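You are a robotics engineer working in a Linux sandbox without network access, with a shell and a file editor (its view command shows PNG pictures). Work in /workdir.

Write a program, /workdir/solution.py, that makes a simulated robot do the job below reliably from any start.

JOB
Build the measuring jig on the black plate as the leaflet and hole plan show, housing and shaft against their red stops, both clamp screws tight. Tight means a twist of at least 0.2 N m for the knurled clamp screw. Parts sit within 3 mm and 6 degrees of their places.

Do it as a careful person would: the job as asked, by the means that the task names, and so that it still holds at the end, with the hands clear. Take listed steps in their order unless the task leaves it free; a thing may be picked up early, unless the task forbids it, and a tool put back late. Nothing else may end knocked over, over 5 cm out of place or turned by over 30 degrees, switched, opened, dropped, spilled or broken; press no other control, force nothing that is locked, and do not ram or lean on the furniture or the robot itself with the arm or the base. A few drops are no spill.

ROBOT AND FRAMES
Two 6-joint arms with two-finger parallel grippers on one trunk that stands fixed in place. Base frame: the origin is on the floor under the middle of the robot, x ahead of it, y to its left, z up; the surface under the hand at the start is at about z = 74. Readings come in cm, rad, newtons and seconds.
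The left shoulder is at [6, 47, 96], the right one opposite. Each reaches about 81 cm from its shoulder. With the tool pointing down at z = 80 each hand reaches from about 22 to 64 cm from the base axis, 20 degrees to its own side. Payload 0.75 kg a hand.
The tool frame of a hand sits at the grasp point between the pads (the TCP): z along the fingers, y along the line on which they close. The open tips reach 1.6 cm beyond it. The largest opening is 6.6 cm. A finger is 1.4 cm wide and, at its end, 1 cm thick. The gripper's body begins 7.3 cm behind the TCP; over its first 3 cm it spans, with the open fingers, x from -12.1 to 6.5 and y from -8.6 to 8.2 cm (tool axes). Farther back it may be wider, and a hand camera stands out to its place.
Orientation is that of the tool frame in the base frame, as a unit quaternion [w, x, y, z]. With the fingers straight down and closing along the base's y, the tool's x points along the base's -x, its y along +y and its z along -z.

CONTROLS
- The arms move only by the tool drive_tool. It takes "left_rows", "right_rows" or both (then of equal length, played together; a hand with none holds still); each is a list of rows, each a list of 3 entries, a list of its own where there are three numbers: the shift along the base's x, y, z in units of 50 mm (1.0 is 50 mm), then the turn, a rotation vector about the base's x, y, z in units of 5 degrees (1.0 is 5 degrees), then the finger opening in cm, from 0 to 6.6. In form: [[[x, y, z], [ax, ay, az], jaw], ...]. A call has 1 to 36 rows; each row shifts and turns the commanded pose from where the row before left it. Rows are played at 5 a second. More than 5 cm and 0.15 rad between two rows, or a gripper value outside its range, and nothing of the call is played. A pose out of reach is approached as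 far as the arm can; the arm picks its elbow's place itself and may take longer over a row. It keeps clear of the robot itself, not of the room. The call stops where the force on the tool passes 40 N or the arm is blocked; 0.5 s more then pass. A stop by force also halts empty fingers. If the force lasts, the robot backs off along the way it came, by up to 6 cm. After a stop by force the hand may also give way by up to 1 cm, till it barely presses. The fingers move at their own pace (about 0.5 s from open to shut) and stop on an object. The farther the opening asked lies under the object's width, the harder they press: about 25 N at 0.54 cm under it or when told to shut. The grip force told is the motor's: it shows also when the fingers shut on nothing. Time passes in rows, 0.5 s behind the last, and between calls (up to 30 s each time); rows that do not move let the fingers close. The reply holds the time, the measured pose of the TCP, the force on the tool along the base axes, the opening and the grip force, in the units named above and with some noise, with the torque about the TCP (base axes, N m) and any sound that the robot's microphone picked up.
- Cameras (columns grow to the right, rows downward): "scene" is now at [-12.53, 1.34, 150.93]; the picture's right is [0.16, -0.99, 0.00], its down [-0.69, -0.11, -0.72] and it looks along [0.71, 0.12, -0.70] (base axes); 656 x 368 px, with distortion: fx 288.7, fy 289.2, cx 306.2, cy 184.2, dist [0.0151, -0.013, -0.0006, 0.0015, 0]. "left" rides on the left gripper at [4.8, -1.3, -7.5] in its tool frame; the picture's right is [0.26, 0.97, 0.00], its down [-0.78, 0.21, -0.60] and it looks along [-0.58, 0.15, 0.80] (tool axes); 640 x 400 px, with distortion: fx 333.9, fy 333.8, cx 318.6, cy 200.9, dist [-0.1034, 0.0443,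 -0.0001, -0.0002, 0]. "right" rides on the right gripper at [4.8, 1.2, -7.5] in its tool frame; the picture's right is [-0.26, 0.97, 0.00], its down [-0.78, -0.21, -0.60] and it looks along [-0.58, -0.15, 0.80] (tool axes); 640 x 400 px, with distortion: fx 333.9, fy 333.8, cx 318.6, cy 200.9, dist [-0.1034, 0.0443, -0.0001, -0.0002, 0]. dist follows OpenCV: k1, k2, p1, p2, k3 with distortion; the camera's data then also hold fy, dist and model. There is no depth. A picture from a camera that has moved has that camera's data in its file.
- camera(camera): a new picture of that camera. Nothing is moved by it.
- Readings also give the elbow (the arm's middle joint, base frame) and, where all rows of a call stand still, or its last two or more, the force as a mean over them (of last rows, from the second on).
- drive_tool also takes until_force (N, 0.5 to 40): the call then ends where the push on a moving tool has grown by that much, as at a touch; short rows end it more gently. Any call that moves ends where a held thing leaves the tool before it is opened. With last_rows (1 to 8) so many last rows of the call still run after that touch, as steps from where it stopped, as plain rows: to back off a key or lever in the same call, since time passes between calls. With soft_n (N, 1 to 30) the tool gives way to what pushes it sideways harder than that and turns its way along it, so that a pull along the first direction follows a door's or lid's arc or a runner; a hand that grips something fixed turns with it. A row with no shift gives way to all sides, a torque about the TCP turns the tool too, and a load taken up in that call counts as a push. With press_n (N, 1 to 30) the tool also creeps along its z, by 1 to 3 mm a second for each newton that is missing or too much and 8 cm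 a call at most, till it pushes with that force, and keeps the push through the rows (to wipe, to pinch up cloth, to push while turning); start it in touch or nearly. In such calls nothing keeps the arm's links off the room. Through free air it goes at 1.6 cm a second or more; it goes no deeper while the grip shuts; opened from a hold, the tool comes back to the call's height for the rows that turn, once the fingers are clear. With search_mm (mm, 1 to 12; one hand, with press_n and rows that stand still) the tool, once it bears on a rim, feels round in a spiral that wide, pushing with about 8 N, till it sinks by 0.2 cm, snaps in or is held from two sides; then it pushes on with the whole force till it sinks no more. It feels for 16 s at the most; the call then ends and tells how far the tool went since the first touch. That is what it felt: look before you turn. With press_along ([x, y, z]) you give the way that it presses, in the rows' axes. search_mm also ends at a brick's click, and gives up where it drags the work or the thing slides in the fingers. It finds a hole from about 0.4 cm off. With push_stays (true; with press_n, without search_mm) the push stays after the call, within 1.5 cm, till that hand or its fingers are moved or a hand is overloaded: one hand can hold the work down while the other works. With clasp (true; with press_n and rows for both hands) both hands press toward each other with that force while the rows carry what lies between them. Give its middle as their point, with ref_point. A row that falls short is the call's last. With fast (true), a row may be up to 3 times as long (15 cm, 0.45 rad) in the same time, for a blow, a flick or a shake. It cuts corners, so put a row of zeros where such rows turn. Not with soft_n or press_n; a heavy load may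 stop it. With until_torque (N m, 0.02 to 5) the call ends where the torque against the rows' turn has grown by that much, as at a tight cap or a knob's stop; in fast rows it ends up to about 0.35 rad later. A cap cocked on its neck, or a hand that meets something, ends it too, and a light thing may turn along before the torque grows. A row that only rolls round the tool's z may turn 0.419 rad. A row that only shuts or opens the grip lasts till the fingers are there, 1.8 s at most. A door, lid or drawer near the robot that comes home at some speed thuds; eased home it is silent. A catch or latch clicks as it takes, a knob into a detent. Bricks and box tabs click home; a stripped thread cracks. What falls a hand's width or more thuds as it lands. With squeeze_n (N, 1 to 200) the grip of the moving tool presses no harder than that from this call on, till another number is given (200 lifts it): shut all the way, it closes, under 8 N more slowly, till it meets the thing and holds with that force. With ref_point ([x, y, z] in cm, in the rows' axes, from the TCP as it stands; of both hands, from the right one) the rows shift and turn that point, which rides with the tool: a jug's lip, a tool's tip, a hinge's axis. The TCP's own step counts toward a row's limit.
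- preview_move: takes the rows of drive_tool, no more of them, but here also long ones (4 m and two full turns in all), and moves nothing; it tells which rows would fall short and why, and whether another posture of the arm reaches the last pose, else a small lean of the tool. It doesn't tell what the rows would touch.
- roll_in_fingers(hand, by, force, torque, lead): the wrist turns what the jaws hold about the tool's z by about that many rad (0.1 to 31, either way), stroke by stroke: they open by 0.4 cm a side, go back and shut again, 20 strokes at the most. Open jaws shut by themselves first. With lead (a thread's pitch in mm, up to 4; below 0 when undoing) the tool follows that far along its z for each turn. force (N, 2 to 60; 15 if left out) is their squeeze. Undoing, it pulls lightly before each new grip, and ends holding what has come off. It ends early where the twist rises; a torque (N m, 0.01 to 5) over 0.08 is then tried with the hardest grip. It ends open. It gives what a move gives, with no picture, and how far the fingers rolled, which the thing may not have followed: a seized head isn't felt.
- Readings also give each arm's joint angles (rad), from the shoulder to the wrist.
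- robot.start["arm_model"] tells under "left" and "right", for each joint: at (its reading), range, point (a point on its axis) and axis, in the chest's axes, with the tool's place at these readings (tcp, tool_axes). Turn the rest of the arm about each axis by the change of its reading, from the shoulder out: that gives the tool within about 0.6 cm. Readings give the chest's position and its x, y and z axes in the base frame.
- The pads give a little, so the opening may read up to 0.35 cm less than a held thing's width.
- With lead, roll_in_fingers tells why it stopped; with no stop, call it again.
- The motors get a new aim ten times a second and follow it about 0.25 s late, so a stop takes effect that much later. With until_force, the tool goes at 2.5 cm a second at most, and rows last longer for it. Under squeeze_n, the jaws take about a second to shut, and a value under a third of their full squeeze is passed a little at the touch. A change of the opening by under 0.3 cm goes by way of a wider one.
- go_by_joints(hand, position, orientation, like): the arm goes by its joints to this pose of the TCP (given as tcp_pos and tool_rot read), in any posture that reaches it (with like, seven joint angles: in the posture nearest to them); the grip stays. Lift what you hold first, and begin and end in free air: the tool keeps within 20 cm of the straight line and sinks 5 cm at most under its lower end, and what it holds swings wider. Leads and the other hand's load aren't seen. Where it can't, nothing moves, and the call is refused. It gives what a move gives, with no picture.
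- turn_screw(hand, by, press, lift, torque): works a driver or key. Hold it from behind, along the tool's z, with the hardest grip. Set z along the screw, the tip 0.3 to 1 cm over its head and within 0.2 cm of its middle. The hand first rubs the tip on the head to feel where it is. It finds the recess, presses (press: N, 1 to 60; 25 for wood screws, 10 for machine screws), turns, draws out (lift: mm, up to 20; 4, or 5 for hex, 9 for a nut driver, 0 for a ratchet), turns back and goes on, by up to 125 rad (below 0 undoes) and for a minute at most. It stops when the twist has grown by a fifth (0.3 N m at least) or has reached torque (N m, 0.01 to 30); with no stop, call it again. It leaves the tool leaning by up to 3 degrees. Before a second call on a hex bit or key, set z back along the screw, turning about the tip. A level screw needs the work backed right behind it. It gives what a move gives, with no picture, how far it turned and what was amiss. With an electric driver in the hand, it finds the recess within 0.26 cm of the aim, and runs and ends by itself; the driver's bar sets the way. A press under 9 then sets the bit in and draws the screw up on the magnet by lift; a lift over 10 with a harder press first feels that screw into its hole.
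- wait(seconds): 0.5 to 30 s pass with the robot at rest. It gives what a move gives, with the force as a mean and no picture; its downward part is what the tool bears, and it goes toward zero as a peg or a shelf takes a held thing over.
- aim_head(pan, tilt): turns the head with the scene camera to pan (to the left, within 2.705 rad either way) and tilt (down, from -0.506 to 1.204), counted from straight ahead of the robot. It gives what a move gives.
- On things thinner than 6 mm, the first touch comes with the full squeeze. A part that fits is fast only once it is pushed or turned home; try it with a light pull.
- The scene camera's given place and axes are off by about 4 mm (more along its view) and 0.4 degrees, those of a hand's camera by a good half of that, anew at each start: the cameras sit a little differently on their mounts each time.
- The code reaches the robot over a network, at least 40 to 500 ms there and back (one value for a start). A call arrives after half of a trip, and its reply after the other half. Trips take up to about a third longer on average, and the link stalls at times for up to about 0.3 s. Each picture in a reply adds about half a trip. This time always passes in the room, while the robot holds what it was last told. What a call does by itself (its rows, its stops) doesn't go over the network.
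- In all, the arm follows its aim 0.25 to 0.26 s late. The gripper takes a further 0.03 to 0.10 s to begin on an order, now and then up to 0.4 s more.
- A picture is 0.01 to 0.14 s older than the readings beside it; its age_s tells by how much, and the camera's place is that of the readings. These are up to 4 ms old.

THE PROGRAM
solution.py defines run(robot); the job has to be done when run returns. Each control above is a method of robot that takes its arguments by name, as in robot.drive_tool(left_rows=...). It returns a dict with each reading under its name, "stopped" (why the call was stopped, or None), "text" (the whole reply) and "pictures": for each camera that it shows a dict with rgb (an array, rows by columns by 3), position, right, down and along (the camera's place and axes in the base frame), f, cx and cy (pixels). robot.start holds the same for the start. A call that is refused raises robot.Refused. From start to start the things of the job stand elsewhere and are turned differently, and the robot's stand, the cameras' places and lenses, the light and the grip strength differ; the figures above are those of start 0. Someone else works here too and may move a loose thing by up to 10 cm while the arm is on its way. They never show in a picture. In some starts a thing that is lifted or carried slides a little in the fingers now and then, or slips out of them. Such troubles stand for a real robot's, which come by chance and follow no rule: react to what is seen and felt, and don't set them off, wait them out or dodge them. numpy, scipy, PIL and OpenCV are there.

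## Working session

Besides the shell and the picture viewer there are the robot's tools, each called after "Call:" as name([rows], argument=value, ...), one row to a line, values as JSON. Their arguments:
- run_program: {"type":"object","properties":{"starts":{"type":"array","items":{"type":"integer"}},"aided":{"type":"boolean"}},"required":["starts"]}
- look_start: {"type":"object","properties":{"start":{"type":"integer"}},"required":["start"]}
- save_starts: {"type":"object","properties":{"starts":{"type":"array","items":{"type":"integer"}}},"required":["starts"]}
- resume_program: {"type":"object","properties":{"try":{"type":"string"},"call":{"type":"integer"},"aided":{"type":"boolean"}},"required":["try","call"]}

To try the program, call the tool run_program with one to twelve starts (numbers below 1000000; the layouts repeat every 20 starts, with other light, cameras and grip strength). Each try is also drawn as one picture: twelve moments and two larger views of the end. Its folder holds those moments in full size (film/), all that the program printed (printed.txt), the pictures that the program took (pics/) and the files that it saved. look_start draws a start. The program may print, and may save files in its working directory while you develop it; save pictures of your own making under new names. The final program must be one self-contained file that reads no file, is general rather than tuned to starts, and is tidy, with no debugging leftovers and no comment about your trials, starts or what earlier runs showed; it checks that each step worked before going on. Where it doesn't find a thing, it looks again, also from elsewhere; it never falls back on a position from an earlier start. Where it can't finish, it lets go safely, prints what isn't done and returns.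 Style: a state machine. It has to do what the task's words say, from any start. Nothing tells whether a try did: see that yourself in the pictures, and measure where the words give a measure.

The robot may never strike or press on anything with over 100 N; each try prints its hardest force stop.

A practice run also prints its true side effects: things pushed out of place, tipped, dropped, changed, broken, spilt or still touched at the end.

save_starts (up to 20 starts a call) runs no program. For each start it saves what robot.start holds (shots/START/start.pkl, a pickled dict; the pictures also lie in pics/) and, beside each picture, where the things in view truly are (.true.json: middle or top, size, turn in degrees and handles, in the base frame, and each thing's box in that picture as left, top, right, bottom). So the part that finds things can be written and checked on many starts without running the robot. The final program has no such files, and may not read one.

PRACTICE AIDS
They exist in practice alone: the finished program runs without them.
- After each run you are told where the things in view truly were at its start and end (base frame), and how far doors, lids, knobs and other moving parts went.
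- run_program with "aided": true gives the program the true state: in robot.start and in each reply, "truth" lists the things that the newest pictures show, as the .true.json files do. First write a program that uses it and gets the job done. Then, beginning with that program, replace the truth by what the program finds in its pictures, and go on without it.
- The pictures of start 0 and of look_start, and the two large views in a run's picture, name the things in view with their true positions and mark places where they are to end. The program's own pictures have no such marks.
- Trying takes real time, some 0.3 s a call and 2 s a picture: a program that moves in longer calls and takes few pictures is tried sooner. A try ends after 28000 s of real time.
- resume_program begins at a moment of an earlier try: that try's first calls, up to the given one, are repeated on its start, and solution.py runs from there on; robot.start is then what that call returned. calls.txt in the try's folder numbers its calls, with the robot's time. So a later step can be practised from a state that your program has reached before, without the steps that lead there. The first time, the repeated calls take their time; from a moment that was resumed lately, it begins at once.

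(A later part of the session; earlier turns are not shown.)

```bash
cd /workdir && ls src && wc -l src/*.py
```

```text
dev_log.py
s10_geometry.py
s15_shapes.py
s20_arm.py
s30_view.py
s35_fit.py
s40_scene.py
s42_kinds.py
s45_find.py
s50_cell.py
s55_plan.py
s60_work.py
s70_job.py
x10.py
x12.py
x6.py
x7.py
x78.py
x8.py
x9.py
x_common.py
xh.py
xs.py
    17 src/dev_log.py
   166 src/s10_geometry.py
   173 src/s15_shapes.py
   248 src/s20_arm.py
   183 src/s30_view.py
   130 src/s35_fit.py
   111 src/s40_scene.py
   146 src/s42_kinds.py
   231 src/s45_find.py
   277 src/s50_cell.py
   344 src/s55_plan.py
   373 src/s60_work.py
   217 src/s70_job.py
    13 src/x10.py
    19 src/x12.py
    33 src/x6.py
    21 src/x7.py
    28 src/x78.py
     6 src/x8.py
    15 src/x9.py
    55 src/x_common.py
    77 src/xh.py
     1 src/xs.py
  2884 total
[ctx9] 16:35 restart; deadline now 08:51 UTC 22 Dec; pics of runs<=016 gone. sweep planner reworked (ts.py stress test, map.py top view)
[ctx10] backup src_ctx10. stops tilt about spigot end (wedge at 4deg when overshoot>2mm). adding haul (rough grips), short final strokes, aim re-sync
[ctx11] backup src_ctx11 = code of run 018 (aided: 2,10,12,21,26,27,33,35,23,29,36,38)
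```

```bash
cd /workdir && cat src/s10_geometry.py src/s15_shapes.py
```

```text
"""Builds the measuring jig on the hole plate with two soft arms and three cameras.

Lengths are in cm and angles in rad. Poses are 4x4 matrices, often stacked along leading axes.
The world frame is the plate's: origin in the middle of its top face, x away from the robot,
y to the left and z up.
"""
import collections
import itertools

import cv2
import numpy as np
from scipy.optimize import least_squares
from scipy.spatial import ConvexHull
from scipy.spatial.transform import Rotation

X, Y, Z = 0, 1, 2
DEG = np.pi / 180
UP = np.array([0.0, 0.0, 1.0])


# ---------------------------------------------------------------------------------------------
# Geometry
# ---------------------------------------------------------------------------------------------

def turn(axis, angle):
    """Pose(s) that turn about one coordinate axis."""
    angle = np.asarray(angle, float)
    i, j = (axis + 1) % 3, (axis + 2) % 3
    out = np.zeros(angle.shape + (4, 4))
    out[..., axis, axis] = out[..., 3, 3] = 1
    out[..., i, i] = out[..., j, j] = np.cos(angle)
    out[..., j, i] = np.sin(angle)
    out[..., i, j] = -np.sin(angle)
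    return out


def shift(x=0.0, y=0.0, z=0.0):
    """Pose(s) that only shift."""
    offset = np.stack(np.broadcast_arrays(x, y, z), -1)
    out = np.tile(np.eye(4), offset.shape[:-1] + (1, 1))
    out[..., :3, 3] = offset
    return out


def pose_from(rotation, position):
    out = shift(*position)
    out[:3, :3] = rotation
    return out


def place(pose):
    return pose[..., :3, 3]


def inverse(pose):
    out = np.zeros_like(pose)
    out[..., :3, :3] = np.swapaxes(pose[..., :3, :3], -1, -2)
    out[..., :3, 3] = -(out[..., :3, :3] @ pose[..., :3, 3:])[..., 0]
    out[..., 3, 3] = 1
    return out


def apply(pose, points):
    """Points (n, 3) carried by the pose(s)."""
    moved = pose[..., :3, :].reshape(-1, 4) @ np.vstack([np.transpose(points), np.ones(len(points))])
    return np.swapaxes(moved.reshape(pose.shape[:-2] + (3, len(points))), -1, -2)


def moved(pose, offset):
    """The pose(s) shifted along the outer axes."""
    return shift(*np.moveaxis(offset, -1, 0)) @ pose


def nudged(pose, step):
    """The pose shifted by step[:3] and turned about its own origin by step[3:], in outer axes."""
    rotation = Rotation.from_rotvec(step[3:]).as_matrix()
    return pose_from(rotation @ pose[:3, :3], place(pose) + step[:3])


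def gap(start, end):
    """The step for which nudged(start, step) is end."""
    rotation = end[..., :3, :3] @ np.swapaxes(start[..., :3, :3], -1, -2)
    return np.concatenate([place(end) - place(start), Rotation.from_matrix(rotation).as_rotvec()], -1)


def length(vectors):
    return np.sqrt(np.einsum('...i,...i', vectors, vectors))


def unit(vectors):
    return vectors / np.maximum(length(vectors), 1e-9)[..., None]


def first(items):
    return items[0]


def grid(*axes):
    """All combinations of the given values, one to a row."""
    return np.stack(np.meshgrid(*axes, indexing='ij'), -1).reshape(-1, len(axes)).astype(float)


class Lookup:
    """A function of space, worked out once on a lattice."""

    def __init__(self, function, low, high, step):
        axes = [np.arange(a, b + step, step) for a, b in zip(low, high)]
        self.low, self.step, self.size = np.array(low), step, np.array([len(axis) for axis in axes])
        self.points = grid(*axes)
        self.values = function(self.points).reshape(self.size)

    def __call__(self, points):
        cells = [(points[..., axis] / self.step + (0.5 - low / self.step)).astype(int) for axis, low in enumerate(self.low)]
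        return self.values.ravel()[np.ravel_multi_index(cells, self.size, mode='clip')]


# ---------------------------------------------------------------------------------------------
# Kinematics, in the frame of a shoulder. Joints: waist, upper arm from the vertical, bend of
# the elbow, roll of the forearm, pitch of the wrist, spin of the hand.
# ---------------------------------------------------------------------------------------------

UPPER_ARM, FOREARM, HAND = 30.594, 30.0, 19.97
ELBOW_CRANK = 0.1974
JOINT_LOW = np.array([-2.2, -1.2, 0.25, -2.0, 0.25, -2.98])
JOINT_HIGH = np.array([2.2, 1.41, 2.7, 2.0, 2.13, 2.98])
FLANGE = turn(Y, np.pi / 2)


def links(joints):
    """Poses of elbow, wrist and tool."""
    waist, upper, bend, roll, pitch, spin = np.moveaxis(joints, -1, 0)
    elbow = turn(Z, waist) @ turn(Y, upper) @ shift(z=UPPER_ARM) @ turn(Y, bend - np.pi / 2)
    wrist = elbow @ shift(x=FOREARM) @ turn(X, roll)
    return elbow, wrist, wrist @ turn(Y, pitch) @ turn(X, spin) @ FLANGE @ shift(z=HAND)


def forward(joints):
    return links(joints)[2]


def backward(tool):
    """Joints for the tool pose(s); beyond the reach the elbow comes out straight."""
    wrist = place(tool) - HAND * tool[..., :3, Z]
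    waist = np.arctan2(wrist[..., Y], wrist[..., X])
    span = np.clip(length(wrist), 1.0, UPPER_ARM + FOREARM)
    bend = np.arccos(np.clip((span ** 2 - UPPER_ARM ** 2 - FOREARM ** 2) / (2 * UPPER_ARM * FOREARM), -1, 1))
    upper = (np.arctan2(length(wrist[..., :2]), wrist[..., Z])
             - np.arctan2(FOREARM * np.sin(bend), UPPER_ARM + FOREARM * np.cos(bend)))
    rest = turn(Y, np.pi / 2 - upper - bend) @ turn(Z, -waist) @ tool @ FLANGE.T
    return np.stack([waist, upper, bend, np.arctan2(rest[..., 1, 0], -rest[..., 2, 0]),
                     np.arccos(np.clip(rest[..., 0, 0], -1, 1)), np.arctan2(rest[..., 0, 1], rest[..., 0, 2])], -1)


def weight_torques(joints, load=0.0):
    """Rough torque (N m) of the arm's weight and of a load (kg) about each joint."""
    elbow, wrist, tool = links(joints)
    torques = np.zeros(np.shape(joints))
    weights = [(place(elbow) / 2, 0.8, 1), ((place(elbow) + place(wrist)) / 2, 0.75, 2),
               ((place(wrist) + place(tool)) / 2, 0.8, 4), (place(tool), load, 4)]
    axes = [(1, elbow[..., :3, Y], 0.0), (2, elbow[..., :3, Y], place(elbow)),
            (3, wrist[..., :3, X], place(wrist)), (4, wrist[..., :3, Y], place(wrist))]
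    for (centre, mass, last), (joint, axis, pivot) in itertools.product(weights, axes):
        if joint <= last:
            lever = centre - pivot
            torques[..., joint] += 0.0981 * mass * (lever[..., X] * axis[..., Y] - lever[..., Y] * axis[..., X])
    return torques


# ---------------------------------------------------------------------------------------------
# Shapes, each a union of convex pieces
# ---------------------------------------------------------------------------------------------

def circle(radius, z=0.0, x=0.0, y=0.0, count=24):
    angles = (np.arange(count) + 0.5) * 2 * np.pi / count
    return np.c_[x + radius * np.cos(angles), y + radius * np.sin(angles), np.full(count, z)]


def lathe(*profile):
    """Corners of a turned piece, given as (radius, z) pairs."""
    return np.vstack([circle(radius, z) for radius, z in profile])


def rod(radius, bottom, top, chamfer=0.0):
    return lathe((radius - chamfer, bottom), (radius, bottom + chamfer), (radius, top - chamfer), (radius - chamfer, top))


def sphere(radius, z):
    heights = np.linspace(-1, 1, 202)[1:-1]
    angles, widths = np.arange(200) * np.pi * (3 - 5 ** 0.5), np.sqrt(1 - heights ** 2)
    return np.c_[widths * np.cos(angles), widths * np.sin(angles), heights] * radius * 1.012 + [0, 0, z]


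def prism(outline, axis, low, high):
    return np.vstack([np.insert(np.array(outline, float), axis, end, axis=1) for end in (low, high)])


class Shape:
    """`marks` are (radius, z, x, y, facing) of the rims of holes, which show but are no obstacle."""

    def __init__(self, pieces, marks=(), spacing=0.25):
        self.corners = np.vstack(pieces)
        self.centre = (self.corners.min(0) + self.corners.max(0)) / 2
        self.radius = length(self.corners - self.centre).max()
        hulls = [ConvexHull(piece) for piece in pieces]
        self.planes = [np.unique(hull.equations.round(6), axis=0) for hull in hulls]
        rows = []
        for hull, own in zip(hulls, self.planes):
            found = np.vstack([self.along_edge(*hull.points[np.delete(hull.simplices[face], k)],
                                               *hull.equations[[face, other], :3], spacing)
                               for (face, k), other in np.ndenumerate(hull.neighbors)
                               if face < other and hull.equations[face, :3] @ hull.equations[other, :3] < 0.9999])
            for planes in self.planes:
                if planes is not own:
                    found = found[(found[:, :3] @ planes[:, :3].T + planes[:, 3]).max(1) > 0.01]
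            rows.append(found)
        self.skin = np.vstack([self.corners] + [found[:, :3] for found in rows])
        self.skin = self.skin[np.unique((self.skin / spacing).round(), axis=0, return_index=True)[1]]
        for radius, z, x, y, facing in marks:
            rim = circle(radius, z, x, y, 16)
            rows += [self.along_edge(a, b, [0, 0, facing], [0, 0, facing], spacing) for a, b in zip(rim, np.roll(rim, 1, 0))]
        rows = np.vstack(rows)
        self.points, self.tangents, self.first, self.second = np.split(rows[:, :12], 4, axis=1)
        self.lengths = rows[:, 12]
        bend = (self.first * self.second).sum(1)
        self.sharp = (bend < 0.82) | (bend > 0.99999)

    @staticmethod
    def along_edge(start, end, first, second, spacing):
        count = int(length(end - start) / spacing) + 1
        points = start + (np.arange(count)[:, None] + 0.5) / count * (end - start)
        return np.c_[points, np.tile(np.r_[unit(end - start), first, second, length(end - start) / count], (count, 1))]

    def distance(self, points):
        """Distance to the shape, negative inside; a little short off its corners."""
        return np.min([(planes[:, :3] @ points.T + planes[:, 3:]).max(0) for planes in self.planes], axis=0)

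    def entry(self, eye, rays, grow=0.0):
        """How far along each ray the shape, grown by a margin, begins; infinite for a miss."""
        nearest = np.full(len(rays), np.inf)
        for planes in self.planes:
            outside = planes[:, :3] @ eye + planes[:, 3] - grow + 1e-9
            rates = (planes[:, :3] / -outside[:, None]) @ rays.T
            enters = rates[outside > 0].min(0, initial=1e6)
            hit = enters > rates[outside < 0].max(0, initial=1e-9)
            nearest[hit] = np.minimum(nearest[hit], 1 / enters[hit])
        return nearest

    def edges(self, eye):
        """Indices of the edge points that show from here, the directions across them, and which of
        them lie on the outline, where that direction points outward."""
        sight = self.points - eye
        first, second = (sight * self.first).sum(1) < 0, (sight * self.second).sum(1) < 0
        index = np.nonzero((first != second) | (first & self.sharp))[0]
        index = index[self.entry(eye, sight[index], -0.015) > 1 - 0.03 / length(sight[index])]
        across = unit(np.cross(self.tangents[index], sight[index]))
        across *= np.where((across * (self.first + self.second)[index]).sum(1) < 0, -1, 1)[:, None]
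        return index, across, np.isinf(self.entry(eye, sight[index] + 0.06 * across))


def box(half_x, half_y, bottom, top):
    return grid([-half_x, half_x], [-half_y, half_y], [bottom, top])


# Parts that go into a hole have their origin where the spigot begins, and z up.
SPIGOT = lathe((0.32, -1.2), (0.39, -1.05), (0.39, 0))
REST = Shape([SPIGOT, rod(0.9, 0, 2.0, 0.07)])
STOP = Shape([SPIGOT, lathe((0.59, 0), (0.59, 4.25), (0.42, 4.42))])
HEEL = Shape([SPIGOT, rod(0.79, 0, 3.19), lathe((0.3, 3.19), (0.3, 3.68), (0.2, 3.8))])
BALL = Shape([SPIGOT, lathe((0.9, 0), (0.9, 1.4), (0.29, 1.8)), rod(0.29, 1.8, 3.6), sphere(1.0, 4.42)])
VEE = Shape([SPIGOT] + [prism([(0, 0), (side * 1.4, 0), (side * 1.4, 3.0), (side * 1.13, 3.0), (0, 1.87)], Y, -0.7, 0.7)
                        for side in (-1, 1)])
HOUSING = Shape([grid([-4.1, 6.7], [-4.2, 2.4], [0, 1.2]), rod(1.75, 1.2, 2.8)], [(1.07, 2.8, 0, 0, 1)], 0.4)
SHAFT = Shape([rod(0.8, -5.03, 5.03), rod(1.2, -1.3, 1.3)], spacing=0.35)
STRAP = Shape([prism([(x, side * y) for x, y in ((-3.8, 0.6), (-2.65, 0.9), (3.8, 0.9)) for side in (-1, 1)], Z, 0, 1)],
              [(radius, z, x, 0, 2 * z - 1) for radius, x in ((0.45, 0), (0.35, 3)) for z in (0, 1)], 0.3)
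SCREW = Shape([lathe((0.31, -4.97), (0.37, -4.9), (0.37, 0)), rod(0.78, 0, 0.9), lathe((1.17, 0.9), (1.29, 1.02), (1.29, 2.1))])

# What stays where it is. The plate's origin is on its top, that of the others on the table.
TABLE = -2.0
PLATE = Shape([box(8.25, 14.3, TABLE, 0), box(8.25, 16.4, TABLE, TABLE + 0.35)], spacing=1.0)
PIN_RACK = Shape([box(10.65, 7.6, 0, 2.1), box(10.65, 9.0, 0, 0.4)], spacing=0.8)
SCREW_RACK = Shape([box(1.5, 5.05, 0, 3.75), box(1.5, 6.6, 0, 0.4)], spacing=0.5)
CRADLE = Shape([box(6.2, 2.2, 0, 0.25)] + [box(0.45, 0.3, 0.25, 1.55) + at for at in grid([-3.8, 3.8], [-1.15, 1.15], [0])],
               spacing=0.5)
SHEET = Shape([prism([(0, 0), (14.85, 25.9), (15.5, 25.9), (19, 0)], Y, -21, 21)], spacing=3.0)

# The robot's own deck (base frame); the foot of an arm and a parked arm (frame of its shoulder).
DECK = Shape([grid([-45, 18.5], [-68, 68], [76, 83.3])], spacing=10.0)
TURRET = Shape([rod(9.5, -13, 4)], spacing=5.0)
PARKED_ARM = Shape([grid([-10, 37], [-10, 10], [-4, 36])], spacing=10.0)

# The finger on the tool's +y side with the gripper shut, and the rest of the hand.
FINGER_PIECES = [np.vstack([grid([-0.25, 0.75], [0.03, 0.28], [1.8]), grid([-2.6, 2.35], [0.6, 3.0], [-5.3]),
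                            grid([-2.9, 2.65], [1.2], [-5.3])]),
                 np.vstack([grid([-2.3, 2.2], [0.8, 2.7], [-4.2]), grid([-2.9, 2.85], [0.6, 3.0], [-5.3]),
                            grid([-2.4, 2.4], [0.6, 4.0], [-7.3])])]
FINGERS = {side: Shape([piece * [1, side, 1] for piece in FINGER_PIECES], spacing=0.5) for side in (-1, 1)}


def finger_bodies(tool, opening):
    return [(shape, tool @ shift(y=side * opening / 2)) for side, shape in FINGERS.items()]


def hull_points(corners, spacing):
    """Points all over the faces of a convex piece, about `spacing` apart."""
    hull, points = ConvexHull(corners), []
    for a, b, c in hull.points[hull.simplices]:
        shares = grid(*[np.linspace(0, 1, int(2 * max(length(b - a), length(c - a)) / spacing) + 2)] * 2)
        points.append(a + shares[shares.sum(1) < 1.001] @ [b - a, c - a])
    points = np.vstack([hull.points[hull.vertices]] + points)
    first = np.unique((points / spacing).round(), axis=0, return_index=True)[1]
    return points[np.union1d(first, np.arange(len(hull.vertices)))]


FINGER_POINTS = np.vstack([hull_points(FINGER_PIECES[0], 0.7), hull_points(FINGER_PIECES[1], 1.5)])
PALM_POINTS = np.vstack([hull_points(grid(*sides), spacing) for *sides, spacing in (
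    ([-2.7, 2.2], [-8.6, 8.6], [-10, -7.3], 1.6), ([2.2, 6.5], [-2.9, 2.9], [-10.3, -7.3], 1.5),
    ([-12.1, -6.5], [-2.4, 2.4], [-14.3, -9.7], 2.0), ([-6.5, 2.5], [-3.5, 3.5], [-23, -10], 3.5))])


def hand_points(opening):
    """Points on the hand in the tool frame, and the room (cm) that each needs around it."""
    finger = FINGER_POINTS + [0, opening / 2, 0]
    points = np.vstack([finger, finger * [1, -1, 1], PALM_POINTS])
    return points, np.interp(points[:, Z], [-10, -5, 1.8], [0.9, 0.35, 0.1])


def clearance(poses, points, needs, bodies, floor=TABLE, enough=1.0):
    """For each pose: how much more room than they need its points have, up to `enough`."""
    world, needs = apply(poses, points), np.broadcast_to(needs, len(points))
    room = np.minimum(world[..., Z] - floor - needs, enough)
    for shape, pose in bodies:
        corners = apply(pose, shape.corners)
        low, high = corners.min(0) - enough - 1, corners.max(0) + enough + 1
        i, j = np.nonzero((world[..., Z] < high[Z]) & (world[..., Y] > low[Y]) & (world[..., Y] < high[Y]))
        near = (world[i, j, X] > low[X]) & (world[i, j, X] < high[X])
        i, j = i[near], j[near]
        room[i, j] = np.minimum(room[i, j], shape.distance(apply(inverse(pose), world[i, j])) - needs[j])
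    return room.min(-1)
```

```bash
cd /workdir && cat src/s20_arm.py
```

```text
# ---------------------------------------------------------------------------------------------
# One arm: its calibrated model and a controller that allows for the friction in its joints
# ---------------------------------------------------------------------------------------------

FULL_OPENING = 6.6
READ_JOINTS = [0, 1, 3, 4, 5, 6]
SAGGING_JOINTS = [1, 2, 3, 4]
OFFSETS, LENS, SAG, FOOT = slice(0, 6), slice(6, 12), slice(12, 16), slice(16, 22)
ERROR_SPREAD = np.repeat([0.04, 0.18, 0.004, 0.002, 0.35, 0.005], [6, 3, 3, 4, 3, 3])
WAIST, UPPER_JOINT, ELBOW, EASY_JOINTS = 0, 1, 2, [0, 3, 4, 5]
WAG, SHOULDER_END = 0.01, 1.405
LAG_RANGE = np.array([0.006, 0.03, 0.02, 0.008, 0.008, 0.008])


class Setback(Exception):
    """A step did not work; the state machine looks again and tries anew."""


def camera_pose(picture):
    """Where the robot says that the camera of this picture is, in the base frame."""
    axes = np.array([picture['right'], picture['down'], picture['along']]).T
    return pose_from(Rotation.from_matrix(axes).as_matrix(), picture['position'])


class Arm:
    """`errors` holds how far the joints' readings, the camera's mount and the arm's foot are off,
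    and how much the links sag. `trim` is what the latest sight of the plate added to the joints."""

    def __init__(self, robot, side):
        self.robot, self.side = robot, side
        chest = np.array(robot.start['chest position'])
        self.shoulder = shift(*(chest + robot.start['arm_model'][side]['point'][1]))
        self.mount = inverse(self.read_tool(robot.start)) @ camera_pose(robot.start['pictures'][side])
        self.base = np.eye(4)
        self.errors, self.trim = np.zeros(len(ERROR_SPREAD)), np.zeros(6)
        self.load, self.jaw = 0.0, FULL_OPENING
        self.held, self.grip = None, None
        self.lag_learnt = np.zeros((2, 6))
        self.take(robot.start)
        self.aim, self.aim_known, self.elbow_rests = self.joints.copy(), False, False

    def read_tool(self, reply):
        w, x, y, z = reply[self.side + '_tool_rot']
        return pose_from(Rotation.from_quat([x, y, z, w]).as_matrix(), reply[self.side + '_tcp_pos'])

    def take(self, reply):
        self.reply = reply
        self.joints = backward(inverse(self.shoulder) @ self.read_tool(reply))
        self.opening = reply[self.side + '_opening']

    def bending(self, joints, errors, load):
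        angles = np.zeros(np.shape(joints)) + errors[OFFSETS]
        angles[..., SAGGING_JOINTS] += errors[SAG] * weight_torques(joints, load)[..., SAGGING_JOINTS]
        return angles

    def foot(self, base, errors):
        return nudged(base @ self.shoulder, errors[FOOT])

    def tool(self, joints=None):
        """True pose of the tool in the world at these readings."""
        joints = self.joints if joints is None else joints
        return self.foot(self.base, self.errors) @ forward(joints + self.trim + self.bending(joints, self.errors, self.load))

    def joints_for(self, tool):
        """The readings at which the tool truly has this pose."""
        true = backward(inverse(self.foot(self.base, self.errors)) @ tool)
        joints = true - self.trim - self.bending(true - self.errors[OFFSETS], self.errors, self.load)
        joints[..., 2] = np.where(true[..., 2] > 0, joints[..., 2], 0.0)
        return joints

    def lens(self, errors=None):
        """True pose of the camera in the tool frame."""
        return nudged(self.mount, (self.errors if errors is None else errors)[LENS])

    def lag(self, joints, way):
        """How far the command must lie from the joints for them to slide the given way (-1 or 1); at 0
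        friction holds them most surely."""
        torque = weight_torques(joints, self.load)
        middle = torque * [0, -2.65, -1.6, 0, -1.0, 0] + [0, -6, 0, 0, 0, 0]
        half = np.abs(torque) * [0, 1.45, 2.3, 0, 1.0, 0] + [2, 8.5, 1, 2.5, 2.5, 2.5]
        return (middle + way * half) / 1000 + (self.lag_learnt[1] * (1 + way) + self.lag_learnt[0] * (1 - way)) / 2

    def play(self, aims, jaws=None, **options):
        """Send the command through these joint angles, one to a row unless that is too long a step.
        Returns whether all rows were played."""
        jaws = np.full(len(aims), self.jaw) if jaws is None else jaws
        rows = []
        for aim, jaw in zip(np.minimum(aims, np.where(np.arange(6) == UPPER_JOINT, SHOULDER_END, np.inf)), jaws):
            for count in itertools.count(2):
                poses = forward(np.linspace(self.aim, aim, count))
                steps = gap(poses[:-1], poses[1:])
                if length(steps[:, :3]).max() < 4.5 and length(steps[:, 3:]).max() < 0.14:
                    break
            rows += [[(step[:3] / 5).tolist(), (step[3:] / DEG / 5).tolist(), float(jaw)] for step in steps]
            self.aim = aim
        self.jaw = float(jaws[-1])
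        for first in range(0, len(rows), 36):
            self.take(self.robot.drive_tool(**{self.side + '_rows': rows[first:first + 36]}, **options))
            if self.reply['stopped'] or any('out of reach' in key or 'fall' in key for key in self.reply):
                self.lose_aim()
                return False
        return True

    def lose_aim(self):
        self.aim = self.joints + self.lag(self.joints, 0)
        self.aim_known = False

    def find_aim(self):
        """In free air: set the command to a known pose close to where the hand is. Rows only give
        steps, so a stop or the sum of many small errors leaves the command unknown."""
        joints = self.aim if self.aim_known else np.clip(self.joints + self.lag(self.joints, -1), JOINT_LOW, JOINT_HIGH - 0.01)
        tool = self.shoulder @ forward(joints)
        x, y, z, w = Rotation.from_matrix(tool[:3, :3]).as_quat()
        try:
            before = self.joints
            self.take(self.robot.go_by_joints(hand=self.side, position=place(tool).tolist(), orientation=[w, x, y, z],
                                              like=self.reply[self.side + '_joint angles']))
            LOG('    sync', self.aim_known, (self.joints - before) * 1000, self.lag_learnt.ravel() * 1000)
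        except self.robot.Refused as trouble:
            LOG('   !! refused', trouble)
            return
        self.aim, self.aim_known, self.elbow_rests = joints, True, False

    def follow(self, path, learn=True, **options):
        """Lead the joints through these readings. Each joint's slack is taken up before it turns."""
        before, self.elbow_rests = self.joints, False
        path = np.vstack([before, path])
        lag = np.clip(self.aim - before, self.lag(before, -1), self.lag(before, 1))
        aims, way = [], np.zeros(6)
        for k in range(1, len(path)):
            ahead = path[min(k + 2, len(path) - 1)] - path[k - 1]
            way = np.where(np.abs(ahead) > 0.0006, np.sign(ahead), way)
            lag = np.where(way != 0, self.lag(path[k], way), lag)
            if k == 1 and len(path) > 2:
                aims.append(before + lag)
            aims.append(path[k] + lag)
        if not self.play(aims + aims[-1:], **options):
            return False
        if learn:
            self.learn(path[-1], way)
        return True

    def learn(self, wanted, way):
        """After a move through free air: correct the lags by what the joints fell short."""
        miss = np.clip(wanted - self.joints, -0.01, 0.01) * [0.5, 0.6, 0.6, 0.4, 0.4, 0.4]
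        self.lag_learnt = np.clip(self.lag_learnt + np.array([way < -0.9, way > 0.9]) * miss, -LAG_RANGE, LAG_RANGE)

    def insist(self, played):
        if not played:
            raise Setback('the %s arm was stopped: %s' % (self.side, self.reply['stopped'] or 'out of reach'))

    def line(self, goal, pace=0.6):
        """Readings along the straight way from the tool's pose to the goal, `pace` cm to a row."""
        start = self.tool()
        step = gap(start, goal)
        count = int(max(length(step[:3]) / pace, length(step[3:]) / 0.1)) + 1
        return self.joints_for(np.array([nudged(start, step * k / count) for k in range(1, count + 1)]))

    def slide(self, goal, pace=0.6, **options):
        path = self.line(goal, pace)
        if (path[:, 2] < 0.15).any() or (np.abs(path[:, 5]) > 3.04).any():
            raise Setback('a move would leave the reach of the arm')
        self.insist(self.follow(path, **options))

    def edge(self, point, target, upright=True, learn=True, wag=0.0):
        """One small step of `point` (a pose in the tool frame) toward the target. The elbow rests, and
        so does the stiff shoulder unless the step is to go up or down. The waist may wag on the way."""
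        now, free = self.tool() @ point, EASY_JOINTS + [UPPER_JOINT] if upright else EASY_JOINTS
        rates = gap(now, self.tool(self.joints + 0.001 * np.eye(6)[free]) @ point) / 0.001
        weights = np.array([1, 1, 1 if upright else 0.1, 1.5, 1.5, 1.5])
        step = np.zeros(6)
        step[free] = np.linalg.lstsq(np.vstack([rates.T * weights[:, None], 0.6 * np.eye(len(free))]),
                                     np.r_[gap(now, target) * weights, np.zeros(len(free))], rcond=None)[0]
        way, wanted = np.clip(step / 0.002, -1, 1), self.joints + step
        if upright:
            way[UPPER_JOINT] = np.sign(step[UPPER_JOINT])
        if wag:
            way[WAIST] = 1
        aim = wanted + self.lag(wanted, way)
        aim[ELBOW] = self.aim[ELBOW] if self.elbow_rests else aim[ELBOW]
        self.insist(self.play(aim + np.outer([0, wag, 0, -wag, -wag, 0] if wag else [0, 0], np.eye(6)[WAIST])))
        self.elbow_rests = True
        if learn:
            self.learn(wanted, way)
        LOG('    edge', 'want', gap(now, target)[:3] * 10, 'left', gap(self.tool() @ point, target) * [10, 10, 10, 57, 57, 57], 'F', self.reply[self.side + '_ft_force'], 'dq', (wanted - self.joints) * 1000, learn, wag)

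    def settle(self, point, target, across=0.1, height=0.12, tries=6):
        """Correct until `point` is at the target, or the hand has come down on something."""
        heights = []
        for _ in range(tries):
            miss = gap(self.tool() @ point, target)
            heights.append(-miss[Z])
            if len(heights) > 2 and min(heights[-3:]) > max(height, heights[-3] - 0.06):
                break
            if length(miss[:2]) > 0.8 or length(miss[3:]) > 2.5 * DEG:
                self.slide(target @ inverse(point))
            elif abs(miss[Z]) > height or length(miss[:2]) > across:
                self.edge(point, target, abs(miss[Z]) > height)
            else:
                break

    def hoist(self, point, target):
        """Raise `point` to the height of the target, keeping it plumb under that."""
        for _ in range(9):
            below = gap(self.tool() @ point, target)[Z]
            if below > 0.15:
                self.edge(point, moved(target, min(1.0 - below, 0.2) * UP), learn=False)

    def press(self, point, target, wag=0.0, enough=-0.6):
        """Lower `point` straight toward the target till it sinks no more, or is low enough; returns how far
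        above the target that is."""
        height, stalls = gap(target, self.tool() @ point)[Z], 0
        while stalls < 3 and height > enough:
            lead = np.clip(0.6 * height, 0.3 + 0.1 * stalls, 0.7)
            self.edge(point, moved(target, (height - lead) * UP), learn=False, wag=wag * (stalls > 0 and height > 0.2))
            before, height = height, gap(target, self.tool() @ point)[Z]
            stalls = stalls + 1 + (height < 0.15) if before - height < 0.07 else 0
        return height

    def seek(self, point, mouth, short, aside, wag):
        """Draw `point` lightly over the surface, outward from `short` of the mouth of a hole, `aside` of it
        and wagging. Returns whether it has dropped in."""
        outward = unit((place(mouth) - place(self.base @ self.shoulder)) * [1, 1, 0])
        mouth, along, stalls = moved(mouth, aside * np.cross(UP, outward)), -short, 0
        self.settle(point, moved(mouth, along * outward + 0.3 * UP), 0.12, 0.22, 4)
        miss = gap(mouth, self.tool() @ point)
        for _ in range(14):
            height = miss[Z]
            self.edge(point, moved(mouth, along * outward + (height - 0.3 - 0.04 * min(stalls, 3)) * UP), learn=False, wag=wag * (height < 0.22))
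            miss = gap(mouth, self.tool() @ point)
            LOG('      along %.2f at %.2f %.2f h %.2f' % (along, miss[:3] @ outward, np.cross(outward, miss[:3])[Z], miss[Z]))
            if miss[Z] < -0.45:
                return True
            if height - miss[Z] < 0.07:
                stalls += 1
                along += 0.09 * (miss[Z] < 0.3)
                if stalls > 1 and max(along, miss[:3] @ outward) > 0.3:
                    break
        return False

    def relax(self):
        """Stop pushing on what the hand touches."""
        self.insist(self.play([self.joints + self.lag(self.joints, 0)] * 2))

    def set_jaw(self, opening, rows=3, **options):
        self.insist(self.play([self.aim] * rows, np.full(rows, opening), **options))
```

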